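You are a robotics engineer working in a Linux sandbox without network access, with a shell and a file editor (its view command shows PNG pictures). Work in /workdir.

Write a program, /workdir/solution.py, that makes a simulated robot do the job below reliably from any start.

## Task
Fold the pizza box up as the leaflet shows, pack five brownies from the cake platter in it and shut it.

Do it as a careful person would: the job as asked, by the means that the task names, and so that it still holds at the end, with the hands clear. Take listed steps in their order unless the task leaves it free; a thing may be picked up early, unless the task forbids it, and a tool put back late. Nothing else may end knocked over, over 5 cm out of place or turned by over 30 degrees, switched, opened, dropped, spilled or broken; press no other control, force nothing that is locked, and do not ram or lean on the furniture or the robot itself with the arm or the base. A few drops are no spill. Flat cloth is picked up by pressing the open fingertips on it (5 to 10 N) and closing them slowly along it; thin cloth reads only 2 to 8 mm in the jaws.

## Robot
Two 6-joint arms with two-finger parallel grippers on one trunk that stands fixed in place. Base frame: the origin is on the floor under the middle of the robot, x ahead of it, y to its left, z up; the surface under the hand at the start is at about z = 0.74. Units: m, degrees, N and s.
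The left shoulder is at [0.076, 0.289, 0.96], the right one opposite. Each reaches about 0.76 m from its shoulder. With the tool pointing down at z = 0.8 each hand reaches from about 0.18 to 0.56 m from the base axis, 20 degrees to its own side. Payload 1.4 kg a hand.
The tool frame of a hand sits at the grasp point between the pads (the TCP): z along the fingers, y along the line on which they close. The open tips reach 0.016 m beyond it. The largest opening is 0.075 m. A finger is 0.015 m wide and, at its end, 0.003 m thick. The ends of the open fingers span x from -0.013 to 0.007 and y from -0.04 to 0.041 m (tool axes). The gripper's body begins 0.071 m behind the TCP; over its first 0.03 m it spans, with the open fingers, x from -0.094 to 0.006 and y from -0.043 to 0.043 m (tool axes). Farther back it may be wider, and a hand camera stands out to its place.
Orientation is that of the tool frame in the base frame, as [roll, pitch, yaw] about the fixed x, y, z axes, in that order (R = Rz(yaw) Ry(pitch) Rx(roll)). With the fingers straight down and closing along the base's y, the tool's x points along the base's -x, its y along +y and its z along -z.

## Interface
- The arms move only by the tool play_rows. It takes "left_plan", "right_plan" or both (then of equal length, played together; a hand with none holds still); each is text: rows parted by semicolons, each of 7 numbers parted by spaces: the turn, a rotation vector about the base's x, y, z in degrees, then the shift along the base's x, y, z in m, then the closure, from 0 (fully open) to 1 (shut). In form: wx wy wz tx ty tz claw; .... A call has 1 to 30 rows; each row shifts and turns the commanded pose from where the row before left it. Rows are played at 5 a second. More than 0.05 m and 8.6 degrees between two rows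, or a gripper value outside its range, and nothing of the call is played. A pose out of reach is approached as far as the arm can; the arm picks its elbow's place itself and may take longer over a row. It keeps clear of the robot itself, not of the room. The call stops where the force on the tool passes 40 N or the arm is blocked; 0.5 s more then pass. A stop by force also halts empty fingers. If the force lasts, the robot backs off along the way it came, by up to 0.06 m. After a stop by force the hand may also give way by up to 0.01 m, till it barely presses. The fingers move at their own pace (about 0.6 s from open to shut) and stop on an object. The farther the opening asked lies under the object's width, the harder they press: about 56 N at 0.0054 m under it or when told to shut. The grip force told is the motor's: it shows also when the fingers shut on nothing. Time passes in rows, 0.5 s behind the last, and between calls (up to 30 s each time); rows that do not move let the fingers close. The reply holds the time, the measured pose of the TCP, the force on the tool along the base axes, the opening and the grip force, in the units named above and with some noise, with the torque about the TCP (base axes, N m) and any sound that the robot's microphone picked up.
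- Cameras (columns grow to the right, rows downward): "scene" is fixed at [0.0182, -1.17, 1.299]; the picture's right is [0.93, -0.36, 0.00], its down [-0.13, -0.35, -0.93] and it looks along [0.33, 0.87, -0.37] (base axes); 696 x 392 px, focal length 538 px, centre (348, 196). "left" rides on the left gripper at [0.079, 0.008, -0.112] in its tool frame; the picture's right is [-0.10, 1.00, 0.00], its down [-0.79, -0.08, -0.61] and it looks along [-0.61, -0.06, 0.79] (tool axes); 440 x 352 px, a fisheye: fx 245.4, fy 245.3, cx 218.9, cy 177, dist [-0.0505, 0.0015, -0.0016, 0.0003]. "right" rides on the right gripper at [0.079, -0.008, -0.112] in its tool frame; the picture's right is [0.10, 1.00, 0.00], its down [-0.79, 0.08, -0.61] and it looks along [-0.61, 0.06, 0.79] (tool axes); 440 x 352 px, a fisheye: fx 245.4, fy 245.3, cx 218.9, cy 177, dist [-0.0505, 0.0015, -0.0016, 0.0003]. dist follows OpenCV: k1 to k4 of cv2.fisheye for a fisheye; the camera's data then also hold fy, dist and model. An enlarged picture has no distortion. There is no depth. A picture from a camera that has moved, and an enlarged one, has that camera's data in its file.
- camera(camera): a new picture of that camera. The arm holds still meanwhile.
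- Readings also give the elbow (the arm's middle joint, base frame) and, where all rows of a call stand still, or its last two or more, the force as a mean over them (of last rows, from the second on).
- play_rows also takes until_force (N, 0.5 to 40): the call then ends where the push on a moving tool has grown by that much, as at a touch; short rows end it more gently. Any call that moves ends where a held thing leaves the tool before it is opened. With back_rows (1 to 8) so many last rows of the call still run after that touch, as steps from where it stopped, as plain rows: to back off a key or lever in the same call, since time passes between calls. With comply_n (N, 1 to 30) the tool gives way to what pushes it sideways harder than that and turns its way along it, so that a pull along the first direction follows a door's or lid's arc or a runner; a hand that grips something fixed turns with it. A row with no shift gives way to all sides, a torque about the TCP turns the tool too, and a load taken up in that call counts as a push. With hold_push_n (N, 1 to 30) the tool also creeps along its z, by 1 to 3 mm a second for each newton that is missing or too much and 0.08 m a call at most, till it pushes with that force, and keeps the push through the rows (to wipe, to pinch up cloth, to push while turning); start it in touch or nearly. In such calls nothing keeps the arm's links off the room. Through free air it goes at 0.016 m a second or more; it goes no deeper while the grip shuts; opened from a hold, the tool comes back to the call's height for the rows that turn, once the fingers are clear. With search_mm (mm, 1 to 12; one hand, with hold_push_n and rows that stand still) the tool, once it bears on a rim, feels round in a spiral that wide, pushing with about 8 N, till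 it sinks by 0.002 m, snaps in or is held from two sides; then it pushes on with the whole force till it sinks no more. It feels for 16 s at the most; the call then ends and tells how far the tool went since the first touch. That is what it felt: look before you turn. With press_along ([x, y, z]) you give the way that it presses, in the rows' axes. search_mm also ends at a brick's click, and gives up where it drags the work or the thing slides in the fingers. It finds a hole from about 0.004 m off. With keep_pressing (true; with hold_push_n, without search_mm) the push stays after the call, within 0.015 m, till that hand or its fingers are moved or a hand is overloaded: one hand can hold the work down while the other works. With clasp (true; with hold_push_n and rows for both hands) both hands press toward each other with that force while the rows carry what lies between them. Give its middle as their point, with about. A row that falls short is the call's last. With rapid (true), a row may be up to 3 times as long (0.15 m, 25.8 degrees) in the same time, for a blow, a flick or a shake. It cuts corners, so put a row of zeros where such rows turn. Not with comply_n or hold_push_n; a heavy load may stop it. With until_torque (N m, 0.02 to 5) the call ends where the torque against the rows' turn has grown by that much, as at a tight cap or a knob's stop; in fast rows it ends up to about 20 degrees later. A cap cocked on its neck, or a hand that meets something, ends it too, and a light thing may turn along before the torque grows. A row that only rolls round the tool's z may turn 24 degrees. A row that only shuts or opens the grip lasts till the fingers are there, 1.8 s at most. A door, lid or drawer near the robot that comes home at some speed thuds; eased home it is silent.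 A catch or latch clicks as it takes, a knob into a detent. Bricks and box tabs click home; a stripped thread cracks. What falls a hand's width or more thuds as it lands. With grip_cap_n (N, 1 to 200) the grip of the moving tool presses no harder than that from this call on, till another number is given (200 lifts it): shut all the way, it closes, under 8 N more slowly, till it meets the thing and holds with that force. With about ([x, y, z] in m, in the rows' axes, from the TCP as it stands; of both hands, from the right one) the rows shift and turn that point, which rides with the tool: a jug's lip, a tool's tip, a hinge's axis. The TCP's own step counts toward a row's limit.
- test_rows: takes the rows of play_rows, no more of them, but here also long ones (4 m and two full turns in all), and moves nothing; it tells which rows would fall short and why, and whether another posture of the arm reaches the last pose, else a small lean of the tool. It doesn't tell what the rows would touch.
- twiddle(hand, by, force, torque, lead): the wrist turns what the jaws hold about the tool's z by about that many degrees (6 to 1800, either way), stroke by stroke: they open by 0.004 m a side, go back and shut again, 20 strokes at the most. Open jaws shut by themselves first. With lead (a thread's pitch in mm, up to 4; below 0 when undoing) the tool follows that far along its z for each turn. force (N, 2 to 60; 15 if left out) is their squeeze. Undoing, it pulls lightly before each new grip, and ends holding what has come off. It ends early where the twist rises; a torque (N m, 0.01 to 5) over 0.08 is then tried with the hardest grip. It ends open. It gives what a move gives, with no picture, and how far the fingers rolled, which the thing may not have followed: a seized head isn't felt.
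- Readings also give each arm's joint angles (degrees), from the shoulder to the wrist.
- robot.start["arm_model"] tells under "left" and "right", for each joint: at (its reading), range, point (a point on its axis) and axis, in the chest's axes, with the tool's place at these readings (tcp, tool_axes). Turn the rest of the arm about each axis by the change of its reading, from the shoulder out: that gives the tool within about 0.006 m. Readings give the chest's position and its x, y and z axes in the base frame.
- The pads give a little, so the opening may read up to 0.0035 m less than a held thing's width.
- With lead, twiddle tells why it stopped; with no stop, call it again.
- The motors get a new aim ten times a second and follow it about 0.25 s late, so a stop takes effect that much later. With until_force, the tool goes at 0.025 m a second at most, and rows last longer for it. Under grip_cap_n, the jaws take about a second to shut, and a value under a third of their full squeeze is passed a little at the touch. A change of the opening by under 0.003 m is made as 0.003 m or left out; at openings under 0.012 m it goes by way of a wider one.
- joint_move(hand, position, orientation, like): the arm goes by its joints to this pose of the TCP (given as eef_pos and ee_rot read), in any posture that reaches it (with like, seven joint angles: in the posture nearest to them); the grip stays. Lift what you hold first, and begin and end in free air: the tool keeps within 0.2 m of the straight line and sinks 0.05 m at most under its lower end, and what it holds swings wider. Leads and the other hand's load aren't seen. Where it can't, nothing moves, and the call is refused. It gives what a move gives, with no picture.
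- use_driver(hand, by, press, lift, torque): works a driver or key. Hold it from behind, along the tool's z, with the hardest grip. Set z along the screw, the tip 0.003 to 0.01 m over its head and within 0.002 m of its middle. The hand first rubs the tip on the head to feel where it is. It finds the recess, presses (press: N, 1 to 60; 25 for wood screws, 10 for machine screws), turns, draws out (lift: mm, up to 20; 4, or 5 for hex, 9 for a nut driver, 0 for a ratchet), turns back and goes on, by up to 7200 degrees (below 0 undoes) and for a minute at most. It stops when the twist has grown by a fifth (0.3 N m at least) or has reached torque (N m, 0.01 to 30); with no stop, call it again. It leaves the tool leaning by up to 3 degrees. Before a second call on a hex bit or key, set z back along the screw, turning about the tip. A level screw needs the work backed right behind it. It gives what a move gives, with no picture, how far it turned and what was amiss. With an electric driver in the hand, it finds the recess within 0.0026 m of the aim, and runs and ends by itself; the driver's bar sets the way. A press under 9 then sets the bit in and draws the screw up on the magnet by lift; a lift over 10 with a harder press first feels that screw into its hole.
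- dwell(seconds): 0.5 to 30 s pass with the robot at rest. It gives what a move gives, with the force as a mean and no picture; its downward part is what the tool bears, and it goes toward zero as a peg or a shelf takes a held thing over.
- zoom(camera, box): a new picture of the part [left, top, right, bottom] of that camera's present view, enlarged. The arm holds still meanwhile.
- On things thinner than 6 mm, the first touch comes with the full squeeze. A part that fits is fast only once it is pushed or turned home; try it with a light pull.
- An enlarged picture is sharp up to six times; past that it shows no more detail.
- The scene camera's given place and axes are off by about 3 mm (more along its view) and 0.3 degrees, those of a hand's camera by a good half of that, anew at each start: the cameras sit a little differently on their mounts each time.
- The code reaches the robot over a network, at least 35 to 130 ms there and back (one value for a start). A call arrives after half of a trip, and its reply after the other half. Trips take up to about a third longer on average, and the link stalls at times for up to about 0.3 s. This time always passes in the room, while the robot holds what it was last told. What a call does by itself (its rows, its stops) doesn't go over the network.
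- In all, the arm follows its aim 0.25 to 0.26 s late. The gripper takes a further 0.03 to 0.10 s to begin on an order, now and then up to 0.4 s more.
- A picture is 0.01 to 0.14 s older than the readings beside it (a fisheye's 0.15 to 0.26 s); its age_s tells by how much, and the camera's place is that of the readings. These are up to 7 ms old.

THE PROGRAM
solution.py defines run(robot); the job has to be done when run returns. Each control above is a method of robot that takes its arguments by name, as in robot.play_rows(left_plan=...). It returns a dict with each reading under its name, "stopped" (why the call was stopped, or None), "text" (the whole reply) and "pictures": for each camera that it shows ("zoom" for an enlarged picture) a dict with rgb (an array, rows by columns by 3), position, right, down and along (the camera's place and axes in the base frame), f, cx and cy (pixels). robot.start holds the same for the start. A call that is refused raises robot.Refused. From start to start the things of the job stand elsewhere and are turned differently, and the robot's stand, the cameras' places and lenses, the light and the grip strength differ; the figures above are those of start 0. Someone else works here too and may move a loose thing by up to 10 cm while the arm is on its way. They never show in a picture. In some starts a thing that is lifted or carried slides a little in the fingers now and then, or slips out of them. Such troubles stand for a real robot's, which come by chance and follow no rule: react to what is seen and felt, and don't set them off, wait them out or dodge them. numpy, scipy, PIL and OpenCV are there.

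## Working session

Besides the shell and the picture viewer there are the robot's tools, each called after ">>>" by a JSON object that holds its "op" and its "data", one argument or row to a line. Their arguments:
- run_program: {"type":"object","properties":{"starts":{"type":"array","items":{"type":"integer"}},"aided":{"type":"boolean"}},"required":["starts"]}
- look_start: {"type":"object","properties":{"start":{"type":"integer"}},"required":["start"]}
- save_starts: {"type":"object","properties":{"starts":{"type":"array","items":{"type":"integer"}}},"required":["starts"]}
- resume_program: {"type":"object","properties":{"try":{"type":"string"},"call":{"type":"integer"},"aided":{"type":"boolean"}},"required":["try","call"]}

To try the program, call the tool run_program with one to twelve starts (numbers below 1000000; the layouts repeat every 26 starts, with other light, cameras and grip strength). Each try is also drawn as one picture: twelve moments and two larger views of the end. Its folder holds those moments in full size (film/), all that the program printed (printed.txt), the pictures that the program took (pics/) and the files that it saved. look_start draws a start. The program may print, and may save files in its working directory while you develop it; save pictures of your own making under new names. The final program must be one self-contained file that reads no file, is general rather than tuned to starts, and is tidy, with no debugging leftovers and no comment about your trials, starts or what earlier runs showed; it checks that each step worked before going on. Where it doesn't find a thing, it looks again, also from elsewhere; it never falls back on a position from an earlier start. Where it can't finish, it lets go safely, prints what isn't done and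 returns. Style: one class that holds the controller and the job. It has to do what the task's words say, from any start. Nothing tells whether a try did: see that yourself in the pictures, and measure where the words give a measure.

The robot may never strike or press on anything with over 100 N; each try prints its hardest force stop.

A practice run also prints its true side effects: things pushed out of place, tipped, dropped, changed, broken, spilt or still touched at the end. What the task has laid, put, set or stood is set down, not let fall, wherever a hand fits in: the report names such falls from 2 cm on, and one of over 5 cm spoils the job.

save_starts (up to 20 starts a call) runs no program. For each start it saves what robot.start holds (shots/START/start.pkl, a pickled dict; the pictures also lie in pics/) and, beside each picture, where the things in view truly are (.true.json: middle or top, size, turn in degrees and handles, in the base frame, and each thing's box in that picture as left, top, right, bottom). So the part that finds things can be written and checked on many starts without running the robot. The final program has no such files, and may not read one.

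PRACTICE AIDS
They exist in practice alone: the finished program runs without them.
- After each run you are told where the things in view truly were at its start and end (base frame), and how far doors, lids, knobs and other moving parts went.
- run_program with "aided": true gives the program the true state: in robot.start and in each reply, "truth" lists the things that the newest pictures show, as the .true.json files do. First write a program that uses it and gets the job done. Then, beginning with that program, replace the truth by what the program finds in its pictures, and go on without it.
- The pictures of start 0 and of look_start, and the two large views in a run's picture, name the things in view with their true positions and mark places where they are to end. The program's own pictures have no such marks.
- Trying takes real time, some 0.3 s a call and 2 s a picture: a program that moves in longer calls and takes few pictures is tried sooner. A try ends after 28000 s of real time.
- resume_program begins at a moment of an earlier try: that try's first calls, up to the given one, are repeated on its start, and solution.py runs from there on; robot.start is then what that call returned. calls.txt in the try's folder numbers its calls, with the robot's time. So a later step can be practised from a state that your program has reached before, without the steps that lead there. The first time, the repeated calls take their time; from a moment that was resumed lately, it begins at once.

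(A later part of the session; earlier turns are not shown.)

>>> {"op": "run_program", "data": {
  "starts": [64,68,71,61,63,77,78,79,80,81,82,84],
  "aided": true
}}

```text
start 64: the program ran to its end; ended at 1134 s after 523 calls; force stops 3, the hardest at 51 N; side effects: none; picture: runs/097_start64/film.png
truly, at the start (base frame, m): pizza box middle [0.377, 0.054, 0.741], turned -174.0 degrees; brownie middle [0.566, 0.21, 0.757], turned -87.0 degrees; pizza box inside top [0.377, 0.052, 0.743], turned -174.0 degrees; brownie middle [0.564, 0.133, 0.757], turned -92.0 degrees; brownie middle [0.566, -0.022, 0.757], turned -88.0 degrees; brownie middle [0.565, -0.1, 0.757], turned -87.0 degrees; brownie middle [0.565, 0.055, 0.757], turned -91.0 degrees; pizza box wall top middle [0.361, 0.209, 0.741], turned to -0.0 degrees (shut 90.0, open 0.0); pizza box inner wall middle [0.358, 0.238, 0.741], turned to 0.0 degrees (shut 90.0, open 0.0); pizza box front wall middle [0.364, 0.181, 0.741], turned to -0.0 degrees (shut 90.0, open 0.0); pizza box right back ear middle [0.268, -0.084, 0.741], turned to 0.0 degrees (shut 90.0, open 0.0); pizza box back wall middle [0.389, -0.073, 0.741], turned to -0.0 degrees (shut 90.0, open 0.0); pizza box right front ear middle [0.243, 0.169, 0.741], turned to -0.0 degrees (shut 90.0, open 0.0); pizza box right lid wing middle [0.29, -0.209, 0.741], turned to 0.0 degrees (shut 90.0, open 0.0); pizza box lid middle [0.401, -0.194, 0.741], turned to 0.0 degrees (shut 90.0, open 0.0); pizza box left front ear middle [0.485, 0.193, 0.741], turned to -0.0 degrees (shut 90.0, open 0.0)
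truly, at the end (base frame, m): pizza box middle [0.385, 0.316, 0.741], turned -173.0 degrees; brownie middle [0.411, 0.291, 0.753], turned 7.0 degrees; pizza box inside top [0.385, 0.314, 0.743], turned -173.0 degrees; brownie middle [0.337, 0.33, 0.753], turned -173.0 degrees; brownie middle [0.416, 0.34, 0.753], turned -173.0 degrees; brownie middle [0.325, 0.377, 0.753], turned -173.0 degrees; brownie middle [0.415, 0.388, 0.753], turned 7.0 degrees; pizza box wall top middle [0.372, 0.413, 0.793], turned to 77.5 degrees (shut 90.0, open 0.0); pizza box front wall middle [0.372, 0.417, 0.767], turned to 89.6 degrees (shut 90.0, open 0.0); pizza box inner wall middle [0.373, 0.41, 0.769], turned to 101.5 degrees (shut 90.0, open 0.0); pizza box right side middle [0.288, 0.304, 0.767], turned to 89.0 degrees (shut 90.0, open 0.0); pizza box left side middle [0.481, 0.328, 0.767], turned to 88.5 degrees (shut 90.0, open 0.0); pizza box right back ear middle [0.329, 0.206, 0.767], turned to 82.6 degrees (shut 90.0, open 0.0); pizza box left back ear middle [0.465, 0.232, 0.768], turned to 100.1 degrees (shut 90.0, open 0.0); pizza box back wall middle [0.4, 0.19, 0.749], turned to 16.2 degrees (shut 90.0, open 0.0); pizza box right lid wing middle [0.318, 0.115, 0.85], turned to 93.1 degrees (shut 90.0, open 0.0)
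truly, parts that move: pizza box wall top turns from 90 (shut) to 0 (open) degrees: -0 at the start, -0.1 to 89.4 on the way, 77.5 at the end; pizza box inner wall turns from 90 (shut) to 0 (open) degrees: 0 at the start, 0 to 126.6 on the way, 101.5 at the end; pizza box front wall turns from 90 (shut) to 0 (open) degrees: -0 at the start, -0.1 to 90.6 on the way, 89.6 at the end; pizza box right back ear turns from 90 (shut) to 0 (open) degrees: 0 at the start, -28.2 to 142.7 on the way, 82.6 at the end; pizza box back wall turns from 90 (shut) to 0 (open) degrees: -0 at the start, -1.8 to 41.9 on the way, 16.2 at the end; pizza box right front ear turns from 90 (shut) to 0 (open) degrees: -0 at the start, -28.3 to 131.8 on the way, 89.6 at the end; pizza box right lid wing turns from 90 (shut) to 0 (open) degrees: 0 at the start, 0 to 159.1 on the way, 93.1 at the end; pizza box lid turns from 90 (shut) to 0 (open) degrees: 0 at the start, -1.8 to 102.1 on the way, 39.3 at the end
stage1 #17 t24; stage2 #86 t172; stage3 #105 t214; stage4 #143 t294; roll #187 t395; stage5 #199 t425; stage6 #265 t588; stage7 #394 t794; GIVEUP the lid does not stay shut
MARK stop #521 t1128 WT=78 IW=102 FW=90 nBE=83 BW=16 nFE=90 nW=93 L=39 fFE=90 nS=89 FL=75 fS=88 fW=81 fBE=100; MARK end #523 t1134 WT=78 IW=102 FW=90 nBE=83 BW=16 nFE=90 nW=93 L=39 fFE=90 nS=89 FL=75 fS=88 fW=81 fBE=100;

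start 68: the program ran to its end; ended at 897 s after 452 calls; force stops 9, the hardest at 46 N; side effects: none; picture: runs/097_start68/film.png
truly, at the start (base frame, m): pizza box middle [0.37, 0.018, 0.741], turned -167.0 degrees; brownie middle [0.614, 0.083, 0.757], turned -92.0 degrees; pizza box inside top [0.37, 0.017, 0.743], turned -167.0 degrees; brownie middle [0.615, -0.15, 0.757], turned -87.0 degrees; brownie middle [0.616, 0.16, 0.757], turned -87.0 degrees; brownie middle [0.616, -0.072, 0.757], turned -88.0 degrees; brownie middle [0.615, 0.005, 0.757], turned -91.0 degrees; pizza box wall top middle [0.336, 0.171, 0.741], turned to -0.0 degrees (shut 90.0, open 0.0); pizza box inner wall middle [0.329, 0.198, 0.741], turned to 0.0 degrees (shut 90.0, open 0.0); pizza box right back ear middle [0.279, -0.132, 0.741], turned to 0.0 degrees (shut 90.0, open 0.0); pizza box front wall middle [0.342, 0.142, 0.741], turned to -0.0 degrees (shut 90.0, open 0.0); pizza box back wall middle [0.398, -0.106, 0.741], turned to -0.0 degrees (shut 90.0, open 0.0); pizza box left front ear middle [0.461, 0.169, 0.741], turned to -0.0 degrees (shut 90.0, open 0.0); pizza box right side middle [0.251, -0.009, 0.741], turned to -0.0 degrees (shut 90.0, open 0.0); pizza box right lid wing middle [0.316, -0.253, 0.741], turned to 0.0 degrees (shut 90.0, open 0.0); pizza box right front ear middle [0.223, 0.116, 0.741], turned to -0.0 degrees (shut 90.0, open 0.0)
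truly, at the end (base frame, m): pizza box wall top middle [0.36, 0.238, 0.793], turned to 85.2 degrees (shut 90.0, open 0.0); pizza box front wall middle [0.361, 0.241, 0.767], turned to 89.5 degrees (shut 90.0, open 0.0); pizza box inner wall middle [0.36, 0.234, 0.768], turned to 93.9 degrees (shut 90.0, open 0.0); pizza box lid flap middle [0.36, 0.23, 0.771], turned to 87.1 degrees (shut 90.0, open 0.0); pizza box lid middle [0.358, 0.132, 0.792], turned to 92.6 degrees (shut 90.0, open 0.0); pizza box right lid wing middle [0.267, 0.138, 0.772], turned to 92.7 degrees (shut 90.0, open 0.0); pizza box right side middle [0.261, 0.142, 0.767], turned to 89.9 degrees (shut 90.0, open 0.0); pizza box left side middle [0.454, 0.137, 0.767], turned to 90.1 degrees (shut 90.0, open 0.0)
truly, parts that move: pizza box wall top turns from 90 (shut) to 0 (open) degrees: -0 at the start, -0.3 to 89.2 on the way, 85.2 at the end; pizza box inner wall turns from 90 (shut) to 0 (open) degrees: 0 at the start, 0 to 133.9 on the way, 93.9 at the end; pizza box right back ear turns from 90 (shut) to 0 (open) degrees: 0 at the start, -77.2 to 159.8 on the way, 90 at the end; pizza box front wall turns from 90 (shut) to 0 (open) degrees: -0 at the start, -0 to 90.6 on the way, 89.5 at the end; pizza box back wall turns from 90 (shut) to 0 (open) degrees: -0 at the start, -1 to 90.5 on the way, 87.5 at the end; pizza box left front ear turns from 90 (shut) to 0 (open) degrees: -0 at the start, -60.1 to 126 on the way, 89.6 at the end; pizza box right side turns from 90 (shut) to 0 (open) degrees: -0 at the start, -0 to 160.6 on the way, 89.9 at the end; pizza box right lid wing turns from 90 (shut) to 0 (open) degrees: 0 at the start, 0 to 158.4 on the way, 92.7 at the end
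stage1 #17 t23; stage2 #116 t209; stage3 #134 t248; stage4 #169 t322; roll #209 t414; stage5 #251 t499; stage6 #319 t666; stage7 #424 t833; stage8 #450 t893; MARK stop #450 t893 WT=85 IW=94 nBE=90 FW=90 BW=88 fFE=90 nS=90 nW=93 nFE=90 fS=90 FL=87 L=93 fBE=96 fW=93; MARK end #452 t897 WT=85 IW=94 nBE=90 FW=90 BW=88 fFE=90 nS=90 nW=93 nFE=90 fS=90 FL=87 L=93 fBE=96 fW=93;

start 71: the program ran to its end; ended at 800 s after 401 calls; force stops 4, the hardest at 51 N; side effects: none; picture: runs/097_start71/film.png
truly, at the start (base frame, m): pizza box middle [0.327, -0.082, 0.741], turned 174.0 degrees; brownie middle [0.566, -0.122, 0.757], turned -88.0 degrees; pizza box inside top [0.327, -0.084, 0.743], turned 174.0 degrees; brownie middle [0.565, -0.2, 0.757], turned -87.0 degrees; brownie middle [0.566, 0.11, 0.757], turned -87.0 degrees; brownie middle [0.564, 0.033, 0.757], turned -92.0 degrees; brownie middle [0.565, -0.045, 0.757], turned -91.0 degrees; pizza box inner wall middle [0.347, 0.101, 0.741], turned to 0.0 degrees (shut 90.0, open 0.0); pizza box wall top middle [0.344, 0.073, 0.741], turned to -0.0 degrees (shut 90.0, open 0.0); pizza box front wall middle [0.341, 0.044, 0.741], turned to -0.0 degrees (shut 90.0, open 0.0); pizza box right front ear middle [0.219, 0.057, 0.741], turned to -0.0 degrees (shut 90.0, open 0.0); pizza box back wall middle [0.314, -0.209, 0.741], turned to -0.0 degrees (shut 90.0, open 0.0); pizza box left front ear middle [0.462, 0.032, 0.741], turned to -0.0 degrees (shut 90.0, open 0.0); pizza box right back ear middle [0.193, -0.196, 0.741], turned to 0.0 degrees (shut 90.0, open 0.0); pizza box right side middle [0.206, -0.07, 0.741], turned to 0.0 degrees (shut 90.0, open 0.0); pizza box left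 back ear middle [0.435, -0.221, 0.741], turned to 0.0 degrees (shut 90.0, open 0.0)
truly, at the end (base frame, m): pizza box middle [0.358, 0.145, 0.741], turned 178.0 degrees; pizza box wall top middle [0.362, 0.243, 0.793], turned to 86.9 degrees (shut 90.0, open 0.0); pizza box front wall middle [0.362, 0.247, 0.767], turned to 89.4 degrees (shut 90.0, open 0.0); pizza box inner wall middle [0.362, 0.24, 0.768], turned to 92.3 degrees (shut 90.0, open 0.0); pizza box lid flap middle [0.362, 0.235, 0.765], turned to 85.5 degrees (shut 90.0, open 0.0); pizza box lid middle [0.358, 0.138, 0.789], turned to 94.3 degrees (shut 90.0, open 0.0); pizza box right side middle [0.262, 0.148, 0.767], turned to 90.0 degrees (shut 90.0, open 0.0); pizza box right lid wing middle [0.267, 0.144, 0.769], turned to 92.5 degrees (shut 90.0, open 0.0); pizza box left side middle [0.455, 0.141, 0.767], turned to 90.4 degrees (shut 90.0, open 0.0); yellow t-shirt middle [0.673, 0.409, 0.773], its own corners (two of the hem, then the upper outer ends) [[0.658, 0.366, 0.741], [0.653, 0.42, 0.741], [0.654, 0.508, 0.741], [0.725, 0.364, 0.741]], the middle of its top edge [0.675, 0.439, 0.797], 19% lying open; folded teal t-shirt middle [0.665, -0.38, 0.771], turned -89.0 degrees
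truly, parts that move: pizza box inner wall turns from 90 (shut) to 0 (open) degrees: 0 at the start, 0 to 137 on the way, 92.3 at the end; pizza box wall top turns from 90 (shut) to 0 (open) degrees: -0 at the start, -0.2 to 90.2 on the way, 86.9 at the end; pizza box front wall turns from 90 (shut) to 0 (open) degrees: -0 at the start, -0.1 to 90.7 on the way, 89.4 at the end; pizza box right front ear turns from 90 (shut) to 0 (open) degrees: -0 at the start, -77.3 to 139.4 on the way, 89.6 at the end; pizza box back wall turns from 90 (shut) to 0 (open) degrees: -0 at the start, -1.8 to 90.5 on the way, 87.7 at the end; pizza box left front ear turns from 90 (shut) to 0 (open) degrees: -0 at the start, -59.2 to 135.3 on the way, 89.6 at the end; pizza box right back ear turns from 90 (shut) to 0 (open) degrees: 0 at the start, -77.3 to 158.4 on the way, 90 at the end; pizza box right side turns from 90 (shut) to 0 (open) degrees: 0 at the start, 0 to 160.6 on the way, 90 at the end
stage1 #17 t22; stage2 #90 t164; stage3 #109 t202; stage4 #145 t277; roll #183 t367; stage5 #201 t404; stage6 #264 t568; stage7 #373 t736; stage8 #399 t796; MARK stop #399 t796 IW=92 WT=87 FW=89 nFE=90 BW=88 fFE=90 nBE=90 nS=90 fBE=96 FL=86 L=94 fW=92 nW=92 fS=90; MARK end #401 t800 IW=92 WT=87 FW=89 nFE=90 BW=88 fFE=90 nBE=90 nS=90 fBE=96 FL=86 L=94 fW=92 nW=92 fS=90;

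start 61: the program ran to its end; ended at 954 s after 469 calls; force stops 3, the hardest at 56 N; side effects: none; picture: runs/097_start61/film.png
truly, at the start (base frame, m): pizza box middle [0.357, 0.06, 0.741], turned -178.0 degrees; brownie middle [0.565, 0.055, 0.757], turned -91.0 degrees; pizza box inside top [0.357, 0.059, 0.743], turned -178.0 degrees; brownie middle [0.564, 0.133, 0.757], turned -92.0 degrees; brownie middle [0.565, -0.1, 0.757], turned -87.0 degrees; brownie middle [0.566, -0.022, 0.757], turned -88.0 degrees; brownie middle [0.566, 0.21, 0.757], turned -87.0 degrees; pizza box right back ear middle [0.24, -0.071, 0.741], turned to 0.0 degrees (shut 90.0, open 0.0); pizza box right lid wing middle [0.255, -0.197, 0.741], turned to 0.0 degrees (shut 90.0, open 0.0); pizza box back wall middle [0.362, -0.067, 0.741], turned to -0.0 degrees (shut 90.0, open 0.0); pizza box right side middle [0.235, 0.055, 0.741], turned to 0.0 degrees (shut 90.0, open 0.0); pizza box lid middle [0.367, -0.189, 0.741], turned to 0.0 degrees (shut 90.0, open 0.0); pizza box inner wall middle [0.349, 0.245, 0.741], turned to 0.0 degrees (shut 90.0, open 0.0); pizza box left back ear middle [0.484, -0.061, 0.741], turned to 0.0 degrees (shut 90.0, open 0.0); pizza box left lid wing middle [0.479, -0.188, 0.741], turned to 0.0 degrees (shut 90.0, open 0.0); pizza box lid flap middle [0.372, -0.306, 0.741], turned to 0.0 degrees (shut 90.0, open 0.0)
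truly, at the end (base frame, m): pizza box middle [0.357, 0.172, 0.741], turned 178.0 degrees; brownie middle [0.293, 0.2, 0.753], turned 162.0 degrees; brownie middle [0.342, 0.237, 0.753], turned 166.0 degrees; pizza box wall top middle [0.36, 0.271, 0.793], turned to 78.7 degrees (shut 90.0, open 0.0); pizza box right front ear middle [0.292, 0.273, 0.768], turned to 89.9 degrees (shut 90.0, open 0.0); pizza box front wall middle [0.36, 0.274, 0.767], turned to 89.6 degrees (shut 90.0, open 0.0); pizza box inner wall middle [0.36, 0.267, 0.769], turned to 100.4 degrees (shut 90.0, open 0.0); pizza box lid flap middle [0.359, 0.226, 0.81], turned to 76.6 degrees (shut 90.0, open 0.0); pizza box right side middle [0.26, 0.175, 0.767], turned to 88.4 degrees (shut 90.0, open 0.0); pizza box right lid wing middle [0.271, 0.134, 0.784], turned to 110.9 degrees (shut 90.0, open 0.0); pizza box lid middle [0.356, 0.123, 0.801], turned to 125.5 degrees (shut 90.0, open 0.0); pizza box left side middle [0.455, 0.17, 0.767], turned to 88.4 degrees (shut 90.0, open 0.0); pizza box right back ear middle [0.262, 0.105, 0.767], turned to 172.0 degrees (shut 90.0, open 0.0); yellow t-shirt middle [0.673, 0.509, 0.773], its own corners (two of the hem, then the upper outer ends) [[0.658, 0.466, 0.741], [0.653, 0.52, 0.741], [0.654, 0.608, 0.741], [0.725, 0.464, 0.741]], the middle of its top edge [0.675, 0.539, 0.797], 19% lying open
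truly, parts that move: pizza box right back ear turns from 90 (shut) to 0 (open) degrees: 0 at the start, -76.6 to 172 on the way, 172 at the end; pizza box right lid wing turns from 90 (shut) to 0 (open) degrees: 0 at the start, -0.7 to 157.6 on the way, 110.9 at the end; pizza box back wall turns from 90 (shut) to 0 (open) degrees: -0 at the start, -1.8 to 11.1 on the way, 11.1 at the end; pizza box right side turns from 90 (shut) to 0 (open) degrees: 0 at the start, 0 to 160.4 on the way, 88.4 at the end; pizza box lid turns from 90 (shut) to 0 (open) degrees: 0 at the start, -1.9 to 126.7 on the way, 125.5 at the end; pizza box inner wall turns from 90 (shut) to 0 (open) degrees: 0 at the start, 0 to 135 on the way, 100.4 at the end; pizza box left back ear turns from 90 (shut) to 0 (open) degrees: 0 at the start, -64.4 to 166.7 on the way, 103.5 at the end; pizza box left lid wing turns from 90 (shut) to 0 (open) degrees: 0 at the start, -0.6 to 161 on the way, 111 at the end
stage1 #17 t24; stage2 #88 t171; stage3 #105 t207; stage4 #138 t279; roll #185 t394; stage5 #199 t425; stage6 #274 t606; stage7 #393 t792; stage8 #467 t950; MARK stop #467 t950 nBE=172 nW=111 BW=11 nS=88 L=126 IW=100 fBE=104 fW=111 FL=77 WT=79 nFE=90 FW=90 fFE=90 fS=88; MARK end #469 t954 nBE=172 nW=111 BW=11 nS=88 L=126 IW=100 fBE=104 fW=111 FL=77 WT=79 nFE=90 FW=90 fFE=90 fS=88;

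start 63: the program ran to its end; ended at 880 s after 429 calls; force stops 5, the hardest at 55 N; side effects: none; picture: runs/097_start63/film.png
truly, at the start (base frame, m): pizza box middle [0.392, -0.055, 0.741], turned 168.0 degrees; brownie middle [0.615, -0.25, 0.757], turned -87.0 degrees; pizza box inside top [0.392, -0.057, 0.743], turned 168.0 degrees; brownie middle [0.616, 0.06, 0.757], turned -87.0 degrees; brownie middle [0.614, -0.017, 0.757], turned -92.0 degrees; brownie middle [0.615, -0.095, 0.757], turned -91.0 degrees; brownie middle [0.616, -0.172, 0.757], turned -88.0 degrees; pizza box right front ear middle [0.3, 0.095, 0.741], turned to -0.0 degrees (shut 90.0, open 0.0); pizza box right back ear middle [0.246, -0.153, 0.741], turned to 0.0 degrees (shut 90.0, open 0.0); pizza box back wall middle [0.365, -0.18, 0.741], turned to -0.0 degrees (shut 90.0, open 0.0); pizza box right side middle [0.273, -0.029, 0.741], turned to 0.0 degrees (shut 90.0, open 0.0); pizza box right lid wing middle [0.229, -0.278, 0.741], turned to 0.0 degrees (shut 90.0, open 0.0); pizza box lid middle [0.339, -0.299, 0.741], turned to -0.0 degrees (shut 90.0, open 0.0); pizza box front wall middle [0.419, 0.069, 0.741], turned to -0.0 degrees (shut 90.0, open 0.0); pizza box wall top middle [0.425, 0.097, 0.741], turned to -0.0 degrees (shut 90.0, open 0.0); pizza box inner wall middle [0.431, 0.125, 0.741], turned to 0.0 degrees (shut 90.0, open 0.0)
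truly, at the end (base frame, m): pizza box wall top middle [0.352, 0.251, 0.793], turned to 81.3 degrees (shut 90.0, open 0.0); pizza box front wall middle [0.352, 0.254, 0.767], turned to 89.5 degrees (shut 90.0, open 0.0); pizza box inner wall middle [0.352, 0.247, 0.768], turned to 97.8 degrees (shut 90.0, open 0.0); pizza box lid flap middle [0.352, 0.242, 0.771], turned to 87.2 degrees (shut 90.0, open 0.0); pizza box lid middle [0.353, 0.145, 0.792], turned to 92.5 degrees (shut 90.0, open 0.0); pizza box right lid wing middle [0.261, 0.148, 0.772], turned to 92.3 degrees (shut 90.0, open 0.0); pizza box right side middle [0.256, 0.152, 0.767], turned to 90.2 degrees (shut 90.0, open 0.0); pizza box left side middle [0.449, 0.152, 0.767], turned to 90.6 degrees (shut 90.0, open 0.0)
truly, parts that move: pizza box right front ear turns from 90 (shut) to 0 (open) degrees: -0 at the start, -75.7 to 133.6 on the way, 89.6 at the end; pizza box right back ear turns from 90 (shut) to 0 (open) degrees: 0 at the start, -75.7 to 160.6 on the way, 91.2 at the end; pizza box back wall turns from 90 (shut) to 0 (open) degrees: -0 at the start, -1.8 to 90.5 on the way, 87.5 at the end; pizza box right side turns from 90 (shut) to 0 (open) degrees: 0 at the start, 0 to 160.1 on the way, 90.2 at the end; pizza box right lid wing turns from 90 (shut) to 0 (open) degrees: 0 at the start, 0 to 157.2 on the way, 92.3 at the end; pizza box lid turns from 90 (shut) to 0 (open) degrees: -0 at the start, -1.7 to 92.8 on the way, 92.5 at the end; pizza box front wall turns from 90 (shut) to 0 (open) degrees: -0 at the start, -0.1 to 90.7 on the way, 89.5 at the end; pizza box wall top turns from 90 (shut) to 0 (open) degrees: -0 at the start, -1.3 to 89.2 on the way, 81.3 at the end
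stage1 #17 t22; stage2 #121 t234; stage3 #139 t274; stage4 #172 t345; roll #213 t442; stage5 #228 t475; stage6 #290 t631; stage7 #400 t811; stage8 #427 t876; MARK stop #427 t876 nFE=90 nBE=91 BW=88 nS=90 nW=92 L=92 FW=90 WT=81 IW=98 FL=87 fW=93 fFE=90 fS=91 fBE=98; MARK end #429 t880 nFE=90 nBE=91 BW=88 nS=90 nW=92 L=92 FW=90 WT=81 IW=98 FL=87 fW=93 fFE=90 fS=91 fBE=98;

start 77: the program ran to its end; ended at 1065 s after 523 calls; force stops 6, the hardest at 50 N; side effects: brownie broken; picture: runs/097_start77/film.png
truly, at the start (base frame, m): pizza box middle [0.44, -0.189, 0.741], turned -170.0 degrees; brownie middle [0.666, -0.222, 0.757], turned -88.0 degrees; pizza box inside top [0.44, -0.19, 0.743], turned -170.0 degrees; brownie middle [0.665, -0.3, 0.757], turned -87.0 degrees; brownie middle [0.665, -0.145, 0.757], turned -91.0 degrees; brownie middle [0.666, 0.01, 0.757], turned -87.0 degrees; brownie middle [0.664, -0.067, 0.757], turned -92.0 degrees; pizza box right side middle [0.32, -0.211, 0.741], turned to 0.0 degrees (shut 90.0, open 0.0); pizza box right back ear middle [0.343, -0.335, 0.741], turned to 0.0 degrees (shut 90.0, open 0.0); pizza box right front ear middle [0.297, -0.085, 0.741], turned to -0.0 degrees (shut 90.0, open 0.0); pizza box back wall middle [0.463, -0.314, 0.741], turned to -0.0 degrees (shut 90.0, open 0.0); pizza box front wall middle [0.417, -0.063, 0.741], turned to -0.0 degrees (shut 90.0, open 0.0); pizza box wall top middle [0.412, -0.035, 0.741], turned to -0.0 degrees (shut 90.0, open 0.0); pizza box right lid wing middle [0.375, -0.457, 0.741], turned to 0.0 degrees (shut 90.0, open 0.0); pizza box inner wall middle [0.407, -0.007, 0.741], turned to 0.0 degrees (shut 90.0, open 0.0);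 pizza box left side middle [0.56, -0.167, 0.741], turned to 0.0 degrees (shut 90.0, open 0.0)
truly, at the end (base frame, m): pizza box wall top middle [0.37, 0.244, 0.793], turned to 84.6 degrees (shut 90.0, open 0.0); pizza box front wall middle [0.37, 0.247, 0.767], turned to 89.5 degrees (shut 90.0, open 0.0); pizza box inner wall middle [0.37, 0.24, 0.768], turned to 94.6 degrees (shut 90.0, open 0.0); pizza box lid flap middle [0.37, 0.236, 0.765], turned to 85.6 degrees (shut 90.0, open 0.0); pizza box right side middle [0.273, 0.147, 0.767], turned to 90.7 degrees (shut 90.0, open 0.0); pizza box lid middle [0.369, 0.138, 0.789], turned to 94.2 degrees (shut 90.0, open 0.0); pizza box right lid wing middle [0.278, 0.143, 0.769], turned to 91.9 degrees (shut 90.0, open 0.0); pizza box left side middle [0.466, 0.144, 0.767], turned to 89.9 degrees (shut 90.0, open 0.0)
truly, parts that move: pizza box right side turns from 90 (shut) to 0 (open) degrees: 0 at the start, 0 to 160.5 on the way, 90.7 at the end; pizza box right back ear turns from 90 (shut) to 0 (open) degrees: 0 at the start, -77.1 to 165.6 on the way, 90.6 at the end; pizza box right front ear turns from 90 (shut) to 0 (open) degrees: -0 at the start, -77.1 to 136.1 on the way, 89.6 at the end; pizza box back wall turns from 90 (shut) to 0 (open) degrees: -0 at the start, -1.3 to 90.5 on the way, 90.5 at the end; pizza box front wall turns from 90 (shut) to 0 (open) degrees: -0 at the start, -0.1 to 90.8 on the way, 89.5 at the end; pizza box wall top turns from 90 (shut) to 0 (open) degrees: -0 at the start, -0 to 89.9 on the way, 84.6 at the end; pizza box right lid wing turns from 90 (shut) to 0 (open) degrees: 0 at the start, 0 to 155.9 on the way, 91.9 at the end; pizza box inner wall turns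 from 90 (shut) to 0 (open) degrees: 0 at the start, 0 to 138 on the way, 94.6 at the end
stage1 #17 t23; stage2 #92 t192; stage3 #110 t231; stage4 #143 t305; roll #181 t398; stage5 #208 t455; stage6 #279 t636; stage7 #495 t1000; stage8 #521 t1061; MARK stop #521 t1061 nS=91 nBE=91 nFE=90 BW=90 FW=90 WT=85 nW=92 IW=95 fS=90 L=94 FL=86 fW=93 fBE=100 fFE=90; MARK end #523 t1065 nS=91 nBE=91 nFE=90 BW=90 FW=90 WT=85 nW=92 IW=95 fS=90 L=94 FL=86 fW=93 fBE=100 fFE=90;

start 78: the program ran to its end; ended at 850 s after 410 calls; force stops 4, the hardest at 46 N; side effects: none; picture: runs/097_start78/film.png
truly, at the start (base frame, m): pizza box middle [0.428, -0.04, 0.741], turned -177.0 degrees; brownie middle [0.615, -0.2, 0.757], turned -87.0 degrees; pizza box inside top [0.428, -0.041, 0.743], turned -177.0 degrees; brownie middle [0.616, -0.122, 0.757], turned -88.0 degrees; brownie middle [0.614, 0.033, 0.757], turned -92.0 degrees; brownie middle [0.616, 0.11, 0.757], turned -87.0 degrees; brownie middle [0.615, -0.045, 0.757], turned -91.0 degrees; pizza box right back ear middle [0.313, -0.173, 0.741], turned to 0.0 degrees (shut 90.0, open 0.0); pizza box right side middle [0.306, -0.046, 0.741], turned to 0.0 degrees (shut 90.0, open 0.0); pizza box back wall middle [0.435, -0.167, 0.741], turned to -0.0 degrees (shut 90.0, open 0.0); pizza box right lid wing middle [0.33, -0.298, 0.741], turned to 0.0 degrees (shut 90.0, open 0.0); pizza box lid middle [0.441, -0.289, 0.741], turned to 0.0 degrees (shut 90.0, open 0.0); pizza box right front ear middle [0.299, 0.081, 0.741], turned to -0.0 degrees (shut 90.0, open 0.0); pizza box front wall middle [0.421, 0.088, 0.741], turned to -0.0 degrees (shut 90.0, open 0.0); pizza box left back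 ear middle [0.557, -0.16, 0.741], turned to 0.0 degrees (shut 90.0, open 0.0); pizza box left side middle [0.55, -0.033, 0.741], turned to 0.0 degrees (shut 90.0, open 0.0)
truly, at the end (base frame, m): pizza box wall top middle [0.354, 0.247, 0.793], turned to 87.0 degrees (shut 90.0, open 0.0); pizza box front wall middle [0.354, 0.25, 0.767], turned to 89.5 degrees (shut 90.0, open 0.0); pizza box inner wall middle [0.354, 0.243, 0.768], turned to 92.2 degrees (shut 90.0, open 0.0); pizza box lid flap middle [0.354, 0.238, 0.765], turned to 85.6 degrees (shut 90.0, open 0.0); pizza box lid middle [0.353, 0.141, 0.789], turned to 94.2 degrees (shut 90.0, open 0.0); pizza box right side middle [0.256, 0.149, 0.767], turned to 90.3 degrees (shut 90.0, open 0.0); pizza box right lid wing middle [0.262, 0.145, 0.769], turned to 92.6 degrees (shut 90.0, open 0.0); pizza box left side middle [0.449, 0.147, 0.767], turned to 90.6 degrees (shut 90.0, open 0.0)
truly, parts that move: pizza box right back ear turns from 90 (shut) to 0 (open) degrees: 0 at the start, -76.6 to 163.2 on the way, 93.1 at the end; pizza box right side turns from 90 (shut) to 0 (open) degrees: 0 at the start, 0 to 160.4 on the way, 90.3 at the end; pizza box back wall turns from 90 (shut) to 0 (open) degrees: -0 at the start, -0.9 to 90.6 on the way, 90.6 at the end; pizza box right lid wing turns from 90 (shut) to 0 (open) degrees: 0 at the start, 0 to 158.2 on the way, 92.6 at the end; pizza box lid turns from 90 (shut) to 0 (open) degrees: 0 at the start, -1.8 to 94.2 on the way, 94.2 at the end; pizza box right front ear turns from 90 (shut) to 0 (open) degrees: -0 at the start, -76.7 to 136.7 on the way, 89.6 at the end; pizza box front wall turns from 90 (shut) to 0 (open) degrees: -0 at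 the start, -0.1 to 90.6 on the way, 89.5 at the end; pizza box left back ear turns from 90 (shut) to 0 (open) degrees: 0 at the start, -67.5 to 165 on the way, 96.4 at the end
stage1 #17 t24; stage2 #85 t174; stage3 #103 t214; stage4 #136 t286; roll #177 t384; stage5 #192 t418; stage6 #256 t588; stage7 #381 t785; stage8 #408 t846; MARK stop #408 t846 nBE=93 nS=90 BW=91 nW=93 L=94 nFE=90 FW=90 fBE=96 fS=91 FL=86 fW=93 IW=92 WT=87 fFE=90; MARK end #410 t850 nBE=93 nS=90 BW=91 nW=93 L=94 nFE=90 FW=90 fBE=96 fS=91 FL=86 fW=93 IW=92 WT=87 fFE=90;

start 79: the program ran to its end; ended at 814 s after 400 calls; force stops 3, the hardest at 48 N; side effects: none; picture: runs/097_start79/film.png
truly, at the start (base frame, m): pizza box middle [0.325, -0.022, 0.741], turned 175.0 degrees; brownie middle [0.565, 0.005, 0.757], turned -91.0 degrees; pizza box inside top [0.325, -0.024, 0.743], turned 175.0 degrees; brownie middle [0.564, 0.083, 0.757], turned -92.0 degrees; brownie middle [0.566, -0.072, 0.757], turned -88.0 degrees; brownie middle [0.566, 0.16, 0.757], turned -87.0 degrees; brownie middle [0.565, -0.15, 0.757], turned -87.0 degrees; pizza box back wall middle [0.314, -0.149, 0.741], turned to -0.0 degrees (shut 90.0, open 0.0); pizza box right front ear middle [0.214, 0.115, 0.741], turned to -0.0 degrees (shut 90.0, open 0.0); pizza box front wall middle [0.336, 0.105, 0.741], turned to -0.0 degrees (shut 90.0, open 0.0); pizza box wall top middle [0.338, 0.134, 0.741], turned to -0.0 degrees (shut 90.0, open 0.0); pizza box right back ear middle [0.193, -0.138, 0.741], turned to 0.0 degrees (shut 90.0, open 0.0); pizza box inner wall middle [0.341, 0.162, 0.741], turned to 0.0 degrees (shut 90.0, open 0.0); pizza box lid middle [0.304, -0.27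, 0.741], turned to 0.0 degrees (shut 90.0, open 0.0); pizza box left back ear middle [0.436, -0.159, 0.741], turned to 0.0 degrees (shut 90.0, open 0.0); pizza box right side middle [0.203, -0.012, 0.741], turned to 0.0 degrees (shut 90.0, open 0.0)
truly, at the end (base frame, m): pizza box wall top middle [0.368, 0.244, 0.793], turned to 86.8 degrees (shut 90.0, open 0.0); pizza box front wall middle [0.368, 0.247, 0.767], turned to 89.4 degrees (shut 90.0, open 0.0); pizza box lid flap middle [0.368, 0.236, 0.773], turned to 87.6 degrees (shut 90.0, open 0.0); pizza box inner wall middle [0.368, 0.24, 0.768], turned to 92.3 degrees (shut 90.0, open 0.0); pizza box lid middle [0.367, 0.138, 0.793], turned to 92.1 degrees (shut 90.0, open 0.0); pizza box right lid wing middle [0.276, 0.142, 0.773], turned to 91.8 degrees (shut 90.0, open 0.0); pizza box right side middle [0.271, 0.146, 0.767], turned to 89.6 degrees (shut 90.0, open 0.0); pizza box left side middle [0.464, 0.145, 0.767], turned to 90.5 degrees (shut 90.0, open 0.0); yellow t-shirt middle [0.673, 0.459, 0.773], its own corners (two of the hem, then the upper outer ends) [[0.658, 0.416, 0.741], [0.653, 0.47, 0.741], [0.654, 0.558, 0.741], [0.725, 0.414, 0.741]], the middle of its top edge [0.675, 0.489, 0.797], 19% lying open; folded teal t-shirt middle [0.665, -0.329, 0.771], turned -89.0 degrees; folded blue t-shirt middle [0.675, -0.325, 0.75], turned -91.0 degrees
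truly, parts that move: pizza box back wall turns from 90 (shut) to 0 (open) degrees: -0 at the start, -1.6 to 90.5 on the way, 87.5 at the end; pizza box right front ear turns from 90 (shut) to 0 (open) degrees: -0 at the start, -76.6 to 132.8 on the way, 89.6 at the end; pizza box front wall turns from 90 (shut) to 0 (open) degrees: -0 at the start, -0.1 to 90.7 on the way, 89.4 at the end; pizza box wall top turns from 90 (shut) to 0 (open) degrees: -0 at the start, -0.1 to 89.6 on the way, 86.8 at the end; pizza box right back ear turns from 90 (shut) to 0 (open) degrees: 0 at the start, -76.5 to 161.5 on the way, 90.3 at the end; pizza box inner wall turns from 90 (shut) to 0 (open) degrees: 0 at the start, 0 to 138.7 on the way, 92.3 at the end; pizza box lid turns from 90 (shut) to 0 (open) degrees: 0 at the start, -1.8 to 92.8 on the way, 92.1 at the end; pizza box left back ear turns from 90 (shut) to 0 (open) degrees: 0 at the start, -63.9 to 163.8 on the way, 95.8 at the end
stage1 #17 t23; stage2 #89 t170; stage3 #107 t207; stage4 #141 t280; roll #180 t379; stage5 #195 t404; stage6 #270 t587; stage7 #372 t749; stage8 #398 t810; MARK stop #398 t810 BW=88 nFE=90 FW=89 WT=87 nBE=90 IW=92 L=92 fBE=96 nS=90 FL=88 fW=93 nW=92 fS=90 fFE=90; MARK end #400 t814 BW=88 nFE=90 FW=89 WT=87 nBE=90 IW=92 L=92 fBE=96 nS=90 FL=88 fW=93 nW=92 fS=90 fFE=90;

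start 80: the program ran to its end; ended at 530 s after 250 calls; force stops 3, the hardest at 45 N; side effects: none; picture: runs/097_start80/film.png
truly, at the start (base frame, m): pizza box middle [0.351, -0.021, 0.741], turned 173.0 degrees; brownie middle [0.563, -0.164, 0.757], turned -88.0 degrees; pizza box inside top [0.351, -0.023, 0.743], turned 173.0 degrees; brownie middle [0.562, 0.069, 0.757], turned -87.0 degrees; brownie middle [0.562, -0.086, 0.757], turned -91.0 degrees; brownie middle [0.562, -0.241, 0.757], turned -87.0 degrees; brownie middle [0.561, -0.009, 0.757], turned -92.0 degrees; pizza box back wall middle [0.335, -0.148, 0.741], turned to -0.0 degrees (shut 90.0, open 0.0); pizza box right side middle [0.23, -0.006, 0.741], turned to 0.0 degrees (shut 90.0, open 0.0); pizza box right back ear middle [0.214, -0.132, 0.741], turned to 0.0 degrees (shut 90.0, open 0.0); pizza box right front ear middle [0.246, 0.12, 0.741], turned to -0.0 degrees (shut 90.0, open 0.0); pizza box lid middle [0.32, -0.269, 0.741], turned to 0.0 degrees (shut 90.0, open 0.0); pizza box right lid wing middle [0.208, -0.258, 0.741], turned to 0.0 degrees (shut 90.0, open 0.0); pizza box front wall middle [0.367, 0.105, 0.741], turned to -0.0 degrees (shut 90.0, open 0.0); pizza box wall top middle [0.371, 0.134, 0.741], turned to -0.0 degrees (shut 90.0, open 0.0); pizza box left back ear middle [0.456, -0.162, 0.741], turned to 0.0 degrees (shut 90.0, open 0.0)
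truly, at the end (base frame, m): pizza box middle [0.354, 0.259, 0.741], turned 171.0 degrees; brownie middle [0.563, -0.164, 0.757], turned -88.0 degrees; pizza box inside top [0.354, 0.257, 0.743], turned 171.0 degrees; brownie middle [0.562, 0.069, 0.757], turned -87.0 degrees; brownie middle [0.562, -0.086, 0.757], turned -91.0 degrees; brownie middle [0.562, -0.241, 0.757], turned -87.0 degrees; brownie middle [0.561, -0.009, 0.757], turned -92.0 degrees; pizza box wall top middle [0.369, 0.356, 0.793], turned to 81.0 degrees (shut 90.0, open 0.0); pizza box front wall middle [0.37, 0.36, 0.767], turned to 89.5 degrees (shut 90.0, open 0.0); pizza box inner wall middle [0.369, 0.353, 0.768], turned to 98.1 degrees (shut 90.0, open 0.0); pizza box right side middle [0.259, 0.273, 0.767], turned to 90.5 degrees (shut 90.0, open 0.0); pizza box left side middle [0.45, 0.245, 0.767], turned to 90.6 degrees (shut 90.0, open 0.0); pizza box right back ear middle [0.273, 0.174, 0.767], turned to 93.2 degrees (shut 90.0, open 0.0); pizza box left back ear middle [0.408, 0.155, 0.767], turned to 97.3 degrees (shut 90.0, open 0.0); pizza box lid flap middle [0.303, -0.08, 0.852], turned to -6.4 degrees (shut 90.0, open 0.0); pizza box back wall middle [0.336, 0.136, 0.753], turned to 26.3 degrees (shut 90.0, open 0.0)
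truly, parts that move: pizza box back wall turns from 90 (shut) to 0 (open) degrees: -0 at the start, -1.7 to 26.3 on the way, 26.3 at the end; pizza box right side turns from 90 (shut) to 0 (open) degrees: 0 at the start, 0 to 160.4 on the way, 90.5 at the end; pizza box right back ear turns from 90 (shut) to 0 (open) degrees: 0 at the start, -76.6 to 162.2 on the way, 93.2 at the end; pizza box right front ear turns from 90 (shut) to 0 (open) degrees: -0 at the start, -76.7 to 140.4 on the way, 89.6 at the end; pizza box lid turns from 90 (shut) to 0 (open) degrees: 0 at the start, -8.4 to 15.7 on the way, -0.9 at the end; pizza box right lid wing turns from 90 (shut) to 0 (open) degrees: 0 at the start, -0.7 to 13.6 on the way, -0.7 at the end; pizza box front wall turns from 90 (shut) to 0 (open) degrees: -0 at the start, -0.4 to 90.7 on the way, 89.5 at the end; pizza box wall top turns from 90 (shut) to 0 (open) degrees: -0 at the start, -1.5 to 88.7 on the way, 81 at the end
stage1 #17 t23; stage2 #90 t172; stage3 #107 t209; stage4 #142 t283; roll #184 t380; stage5 #199 t406; GIVEUP the near wing cannot be gripped
MARK stop #245 t520 nS=90 nBE=93 nFE=90 FW=90 WT=83 fBE=97 FL=-6 IW=98 fW=92 fS=91 fFE=90; MARK end #250 t530 nS=90 nBE=93 nFE=90 FW=90 WT=81 fBE=97 FL=-6 IW=98 fW=92 fS=91 fFE=90;

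start 81: the program ran to its end; ended at 823 s after 393 calls; force stops 3, the hardest at 46 N; side effects: none; picture: runs/097_start81/film.png
truly, at the start (base frame, m): pizza box middle [0.379, -0.087, 0.741], turned 165.0 degrees; brownie middle [0.616, 0.11, 0.757], turned -87.0 degrees; pizza box inside top [0.379, -0.089, 0.743], turned 165.0 degrees; brownie middle [0.615, -0.2, 0.757], turned -87.0 degrees; brownie middle [0.615, -0.045, 0.757], turned -91.0 degrees; brownie middle [0.614, 0.033, 0.757], turned -92.0 degrees; brownie middle [0.616, -0.122, 0.757], turned -88.0 degrees; pizza box right back ear middle [0.228, -0.177, 0.741], turned to 0.0 degrees (shut 90.0, open 0.0); pizza box back wall middle [0.346, -0.21, 0.741], turned to -0.0 degrees (shut 90.0, open 0.0); pizza box right front ear middle [0.295, 0.068, 0.741], turned to -0.0 degrees (shut 90.0, open 0.0); pizza box right side middle [0.262, -0.055, 0.741], turned to -0.0 degrees (shut 90.0, open 0.0); pizza box right lid wing middle [0.205, -0.302, 0.741], turned to 0.0 degrees (shut 90.0, open 0.0); pizza box lid middle [0.314, -0.328, 0.741], turned to -0.0 degrees (shut 90.0, open 0.0); pizza box wall top middle [0.42, 0.064, 0.741], turned to -0.0 degrees (shut 90.0, open 0.0); pizza box front wall middle [0.413, 0.036, 0.741], turned to -0.0 degrees (shut 90.0, open 0.0); pizza box inner wall middle [0.428, 0.091, 0.741], turned to 0.0 degrees (shut 90.0, open 0.0)
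truly, at the end (base frame, m): pizza box wall top middle [0.357, 0.238, 0.793], turned to 84.5 degrees (shut 90.0, open 0.0); pizza box front wall middle [0.357, 0.241, 0.767], turned to 89.5 degrees (shut 90.0, open 0.0); pizza box inner wall middle [0.357, 0.234, 0.768], turned to 94.7 degrees (shut 90.0, open 0.0); pizza box lid flap middle [0.357, 0.23, 0.766], turned to 85.9 degrees (shut 90.0, open 0.0); pizza box lid middle [0.357, 0.133, 0.79], turned to 94.0 degrees (shut 90.0, open 0.0); pizza box right side middle [0.261, 0.14, 0.767], turned to 90.0 degrees (shut 90.0, open 0.0); pizza box right lid wing middle [0.266, 0.135, 0.769], turned to 92.3 degrees (shut 90.0, open 0.0); pizza box left side middle [0.453, 0.139, 0.767], turned to 90.6 degrees (shut 90.0, open 0.0)
truly, parts that move: pizza box right back ear turns from 90 (shut) to 0 (open) degrees: 0 at the start, -77.2 to 161.6 on the way, 91.4 at the end; pizza box back wall turns from 90 (shut) to 0 (open) degrees: -0 at the start, -2.5 to 90.5 on the way, 89.4 at the end; pizza box right front ear turns from 90 (shut) to 0 (open) degrees: -0 at the start, -77.3 to 135.1 on the way, 89.6 at the end; pizza box right side turns from 90 (shut) to 0 (open) degrees: -0 at the start, -0 to 160.6 on the way, 90 at the end; pizza box right lid wing turns from 90 (shut) to 0 (open) degrees: 0 at the start, 0 to 157.6 on the way, 92.3 at the end; pizza box lid turns from 90 (shut) to 0 (open) degrees: -0 at the start, -2 to 94.2 on the way, 94 at the end; pizza box wall top turns from 90 (shut) to 0 (open) degrees: -0 at the start, -0.1 to 88.5 on the way, 84.5 at the end; pizza box front wall turns from 90 (shut) to 0 (open) degrees: -0 at the start, -0 to 91.3 on the way, 89.5 at the end
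stage1 #17 t23; stage2 #86 t166; stage3 #105 t207; stage4 #140 t282; roll #183 t382; stage5 #195 t413; stage6 #253 t566; stage7 #358 t743; stage8 #391 t819; MARK stop #391 t819 nBE=91 BW=89 nFE=90 nS=90 nW=92 L=94 WT=84 FW=90 IW=95 FL=86 fW=93 fFE=90 fS=91 fBE=98; MARK end #393 t823 nBE=91 BW=89 nFE=90 nS=90 nW=92 L=94 WT=84 FW=90 IW=95 FL=86 fW=93 fFE=90 fS=91 fBE=98;

start 82: the program ran to its end; ended at 132 s after 73 calls; force stops 0; side effects: none; picture: runs/097_start82/film.png
truly, at the start (base frame, m): pizza box middle [0.474, 0.182, 0.741], turned 177.0 degrees; brownie middle [0.665, -0.1, 0.757], turned -87.0 degrees; pizza box inside top [0.474, 0.181, 0.743], turned 177.0 degrees; brownie middle [0.666, -0.022, 0.757], turned -88.0 degrees; brownie middle [0.665, 0.055, 0.757], turned -91.0 degrees; brownie middle [0.664, 0.133, 0.757], turned -92.0 degrees; brownie middle [0.666, 0.21, 0.757], turned -87.0 degrees; pizza box right side middle [0.352, 0.188, 0.741], turned to 0.0 degrees (shut 90.0, open 0.0); pizza box right back ear middle [0.346, 0.062, 0.741], turned to 0.0 degrees (shut 90.0, open 0.0); pizza box right front ear middle [0.359, 0.316, 0.741], turned to -0.0 degrees (shut 90.0, open 0.0); pizza box back wall middle [0.468, 0.055, 0.741], turned to -0.0 degrees (shut 90.0, open 0.0); pizza box right lid wing middle [0.35, -0.065, 0.741], turned to 0.0 degrees (shut 90.0, open 0.0); pizza box front wall middle [0.48, 0.309, 0.741], turned to -0.0 degrees (shut 90.0, open 0.0); pizza box wall top middle [0.482, 0.338, 0.741], turned to -0.0 degrees (shut 90.0, open 0.0); pizza box lid middle [0.462, -0.067, 0.741], turned to 0.0 degrees (shut 90.0, open 0.0); pizza box inner wall middle [0.483, 0.367, 0.741],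 turned to 0.0 degrees (shut 90.0, open 0.0)
truly, at the end (base frame, m): pizza box middle [0.359, 0.009, 0.742], turned -180.0 degrees; brownie middle [0.665, -0.1, 0.757], turned -87.0 degrees; pizza box inside top [0.359, 0.007, 0.743], turned -180.0 degrees; brownie middle [0.666, -0.022, 0.757], turned -88.0 degrees; brownie middle [0.665, 0.055, 0.757], turned -91.0 degrees; brownie middle [0.664, 0.133, 0.757], turned -92.0 degrees; brownie middle [0.666, 0.21, 0.757], turned -87.0 degrees; pizza box lid flap middle [0.36, -0.358, 0.742], turned to 0.0 degrees (shut 90.0, open 0.0); pizza box right lid wing middle [0.247, -0.244, 0.742], turned to 0.0 degrees (shut 90.0, open 0.0); pizza box lid middle [0.359, -0.241, 0.741], turned to 0.0 degrees (shut 90.0, open 0.0); pizza box left lid wing middle [0.471, -0.244, 0.742], turned to 1.2 degrees (shut 90.0, open 0.0); pizza box inner wall middle [0.358, 0.193, 0.743], turned to -0.0 degrees (shut 90.0, open 0.0); pizza box wall top middle [0.358, 0.165, 0.742], turned to -0.0 degrees (shut 90.0, open 0.0); pizza box right front ear middle [0.255, 0.136, 0.766], turned to -1.0 degrees (shut 90.0, open 0.0); pizza box right back ear middle [0.256, -0.118, 0.766], turned to -1.0 degrees (shut 90.0, open 0.0); pizza box front wall middle [0.358, 0.136, 0.742], turned to 0.7 degrees (shut 90.0, open 0.0)
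truly, parts that move: pizza box right side turns from 90 (shut) to 0 (open) degrees: 0 at the start, 0 to 142.6 on the way, 75.6 at the end; pizza box right back ear turns from 90 (shut) to 0 (open) degrees: 0 at the start, -11.8 to 0 on the way, -1 at the end; pizza box right front ear turns from 90 (shut) to 0 (open) degrees: -0 at the start, -11.8 to -0 on the way, -1 at the end; pizza box back wall turns from 90 (shut) to 0 (open) degrees: -0 at the start, -1.7 to 1 on the way, -0 at the end; pizza box right lid wing turns from 90 (shut) to 0 (open) degrees: 0 at the start, 0 to 0 on the way, 0 at the end; pizza box front wall turns from 90 (shut) to 0 (open) degrees: -0 at the start, -0 to 1.4 on the way, 0.7 at the end; pizza box wall top turns from 90 (shut) to 0 (open) degrees: -0 at the start, -0 to -0 on the way, -0 at the end; pizza box lid turns from 90 (shut) to 0 (open) degrees: 0 at the start, -0.1 to 0 on the way, 0 at the end
stage1 #21 t26; GIVEUP the box is not to be seen
MARK stop #71 t128 nS=76 fS=14; MARK end #73 t132 nS=76 fS=14;

start 84: the program ran to its end; ended at 781 s after 382 calls; force stops 4, the hardest at 48 N; side effects: none; picture: runs/097_start84/film.png
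truly, at the start (base frame, m): pizza box middle [0.28, -0.1, 0.741], turned -169.0 degrees; brownie middle [0.515, -0.095, 0.757], turned -91.0 degrees; pizza box inside top [0.28, -0.102, 0.743], turned -169.0 degrees; brownie middle [0.514, -0.017, 0.757], turned -92.0 degrees; brownie middle [0.516, 0.06, 0.757], turned -87.0 degrees; brownie middle [0.515, -0.25, 0.757], turned -87.0 degrees; brownie middle [0.516, -0.172, 0.757], turned -88.0 degrees; pizza box wall top middle [0.249, 0.053, 0.741], turned to -0.0 degrees (shut 90.0, open 0.0); pizza box inner wall middle [0.244, 0.081, 0.741], turned to 0.0 degrees (shut 90.0, open 0.0); pizza box front wall middle [0.255, 0.025, 0.741], turned to -0.0 degrees (shut 90.0, open 0.0); pizza box left front ear middle [0.375, 0.049, 0.741], turned to -0.0 degrees (shut 90.0, open 0.0); pizza box right front ear middle [0.135, 0.001, 0.741], turned to -0.0 degrees (shut 90.0, open 0.0); pizza box back wall middle [0.305, -0.225, 0.741], turned to -0.0 degrees (shut 90.0, open 0.0); pizza box left side middle [0.4, -0.076, 0.741], turned to 0.0 degrees (shut 90.0, open 0.0); pizza box right back ear middle [0.185, -0.248, 0.741], turned to 0.0 degrees (shut 90.0, open 0.0); pizza box right side middle [0.16, -0.124, 0.741], turned to 0.0 degrees (shut 90.0, open 0.0)
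truly, at the end (base frame, m): pizza box middle [0.323, 0.116, 0.741], turned 179.0 degrees; brownie middle [0.449, -0.162, 0.75], turned -44.0 degrees; pizza box inside top [0.323, 0.114, 0.743], turned 179.0 degrees; brownie middle [0.361, 0.059, 0.753], turned -3.0 degrees; brownie middle [0.28, 0.06, 0.753], turned -1.0 degrees; brownie middle [0.365, 0.115, 0.753], turned 178.0 degrees; brownie middle [0.285, 0.115, 0.753], turned 179.0 degrees; pizza box lid flap middle [0.318, -0.211, 0.847], turned to 78.4 degrees (shut 90.0, open 0.0); pizza box wall top middle [0.325, 0.215, 0.793], turned to 89.4 degrees (shut 90.0, open 0.0); pizza box front wall middle [0.325, 0.218, 0.767], turned to 89.4 degrees (shut 90.0, open 0.0); pizza box inner wall middle [0.325, 0.211, 0.767], turned to 89.8 degrees (shut 90.0, open 0.0); folded teal t-shirt middle [0.615, -0.43, 0.771], turned -89.0 degrees; yellow t-shirt middle [0.623, 0.359, 0.773], its own corners (two of the hem, then the upper outer ends) [[0.608, 0.316, 0.741], [0.603, 0.37, 0.741], [0.604, 0.458, 0.741], [0.675, 0.314, 0.741]], the middle of its top edge [0.625, 0.389, 0.797], 19% lying open; pizza box lid middle [0.32, -0.124, 0.793], turned to -0.1 degrees (shut 90.0, open 0.0); pizza box right lid wing middle [0.229, -0.119, 0.813], turned to 93.3 degrees (shut 90.0, open 0.0); pizza box left lid wing middle [0.411, -0.122, 0.813], turned to 93.2 degrees (shut 90.0, open 0.0)
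truly, parts that move: pizza box wall top turns from 90 (shut) to 0 (open) degrees: -0 at the start, -0.1 to 89.4 on the way, 89.4 at the end; pizza box inner wall turns from 90 (shut) to 0 (open) degrees: 0 at the start, 0 to 139.2 on the way, 89.8 at the end; pizza box front wall turns from 90 (shut) to 0 (open) degrees: -0 at the start, -0.1 to 90.7 on the way, 89.4 at the end; pizza box left front ear turns from 90 (shut) to 0 (open) degrees: -0 at the start, -65.4 to 131.7 on the way, 89.6 at the end; pizza box right front ear turns from 90 (shut) to 0 (open) degrees: -0 at the start, -76.5 to 133.1 on the way, 89.6 at the end; pizza box back wall turns from 90 (shut) to 0 (open) degrees: -0 at the start, -1.9 to 28.6 on the way, 20.2 at the end; pizza box left side turns from 90 (shut) to 0 (open) degrees: 0 at the start, 0 to 158.2 on the way, 90.5 at the end; pizza box right back ear turns from 90 (shut) to 0 (open) degrees: 0 at the start, -76.5 to 161.7 on the way, 90.9 at the end
stage1 #17 t23; stage2 #75 t151; stage3 #108 t214; stage4 #142 t290; roll #183 t391; stage5 #198 t425; stage6 #264 t590; GIVEUP only 4 brownies are in the box
MARK stop #380 t777 WT=89 IW=90 FW=89 fFE=90 nFE=90 BW=20 fS=90 nBE=91 nS=90 FL=78 nW=93 fBE=98 fW=93; MARK end #382 t781 WT=89 IW=90 FW=89 fFE=90 nFE=90 BW=20 fS=90 nBE=91 nS=90 FL=78 nW=93 fBE=98 fW=93;
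```

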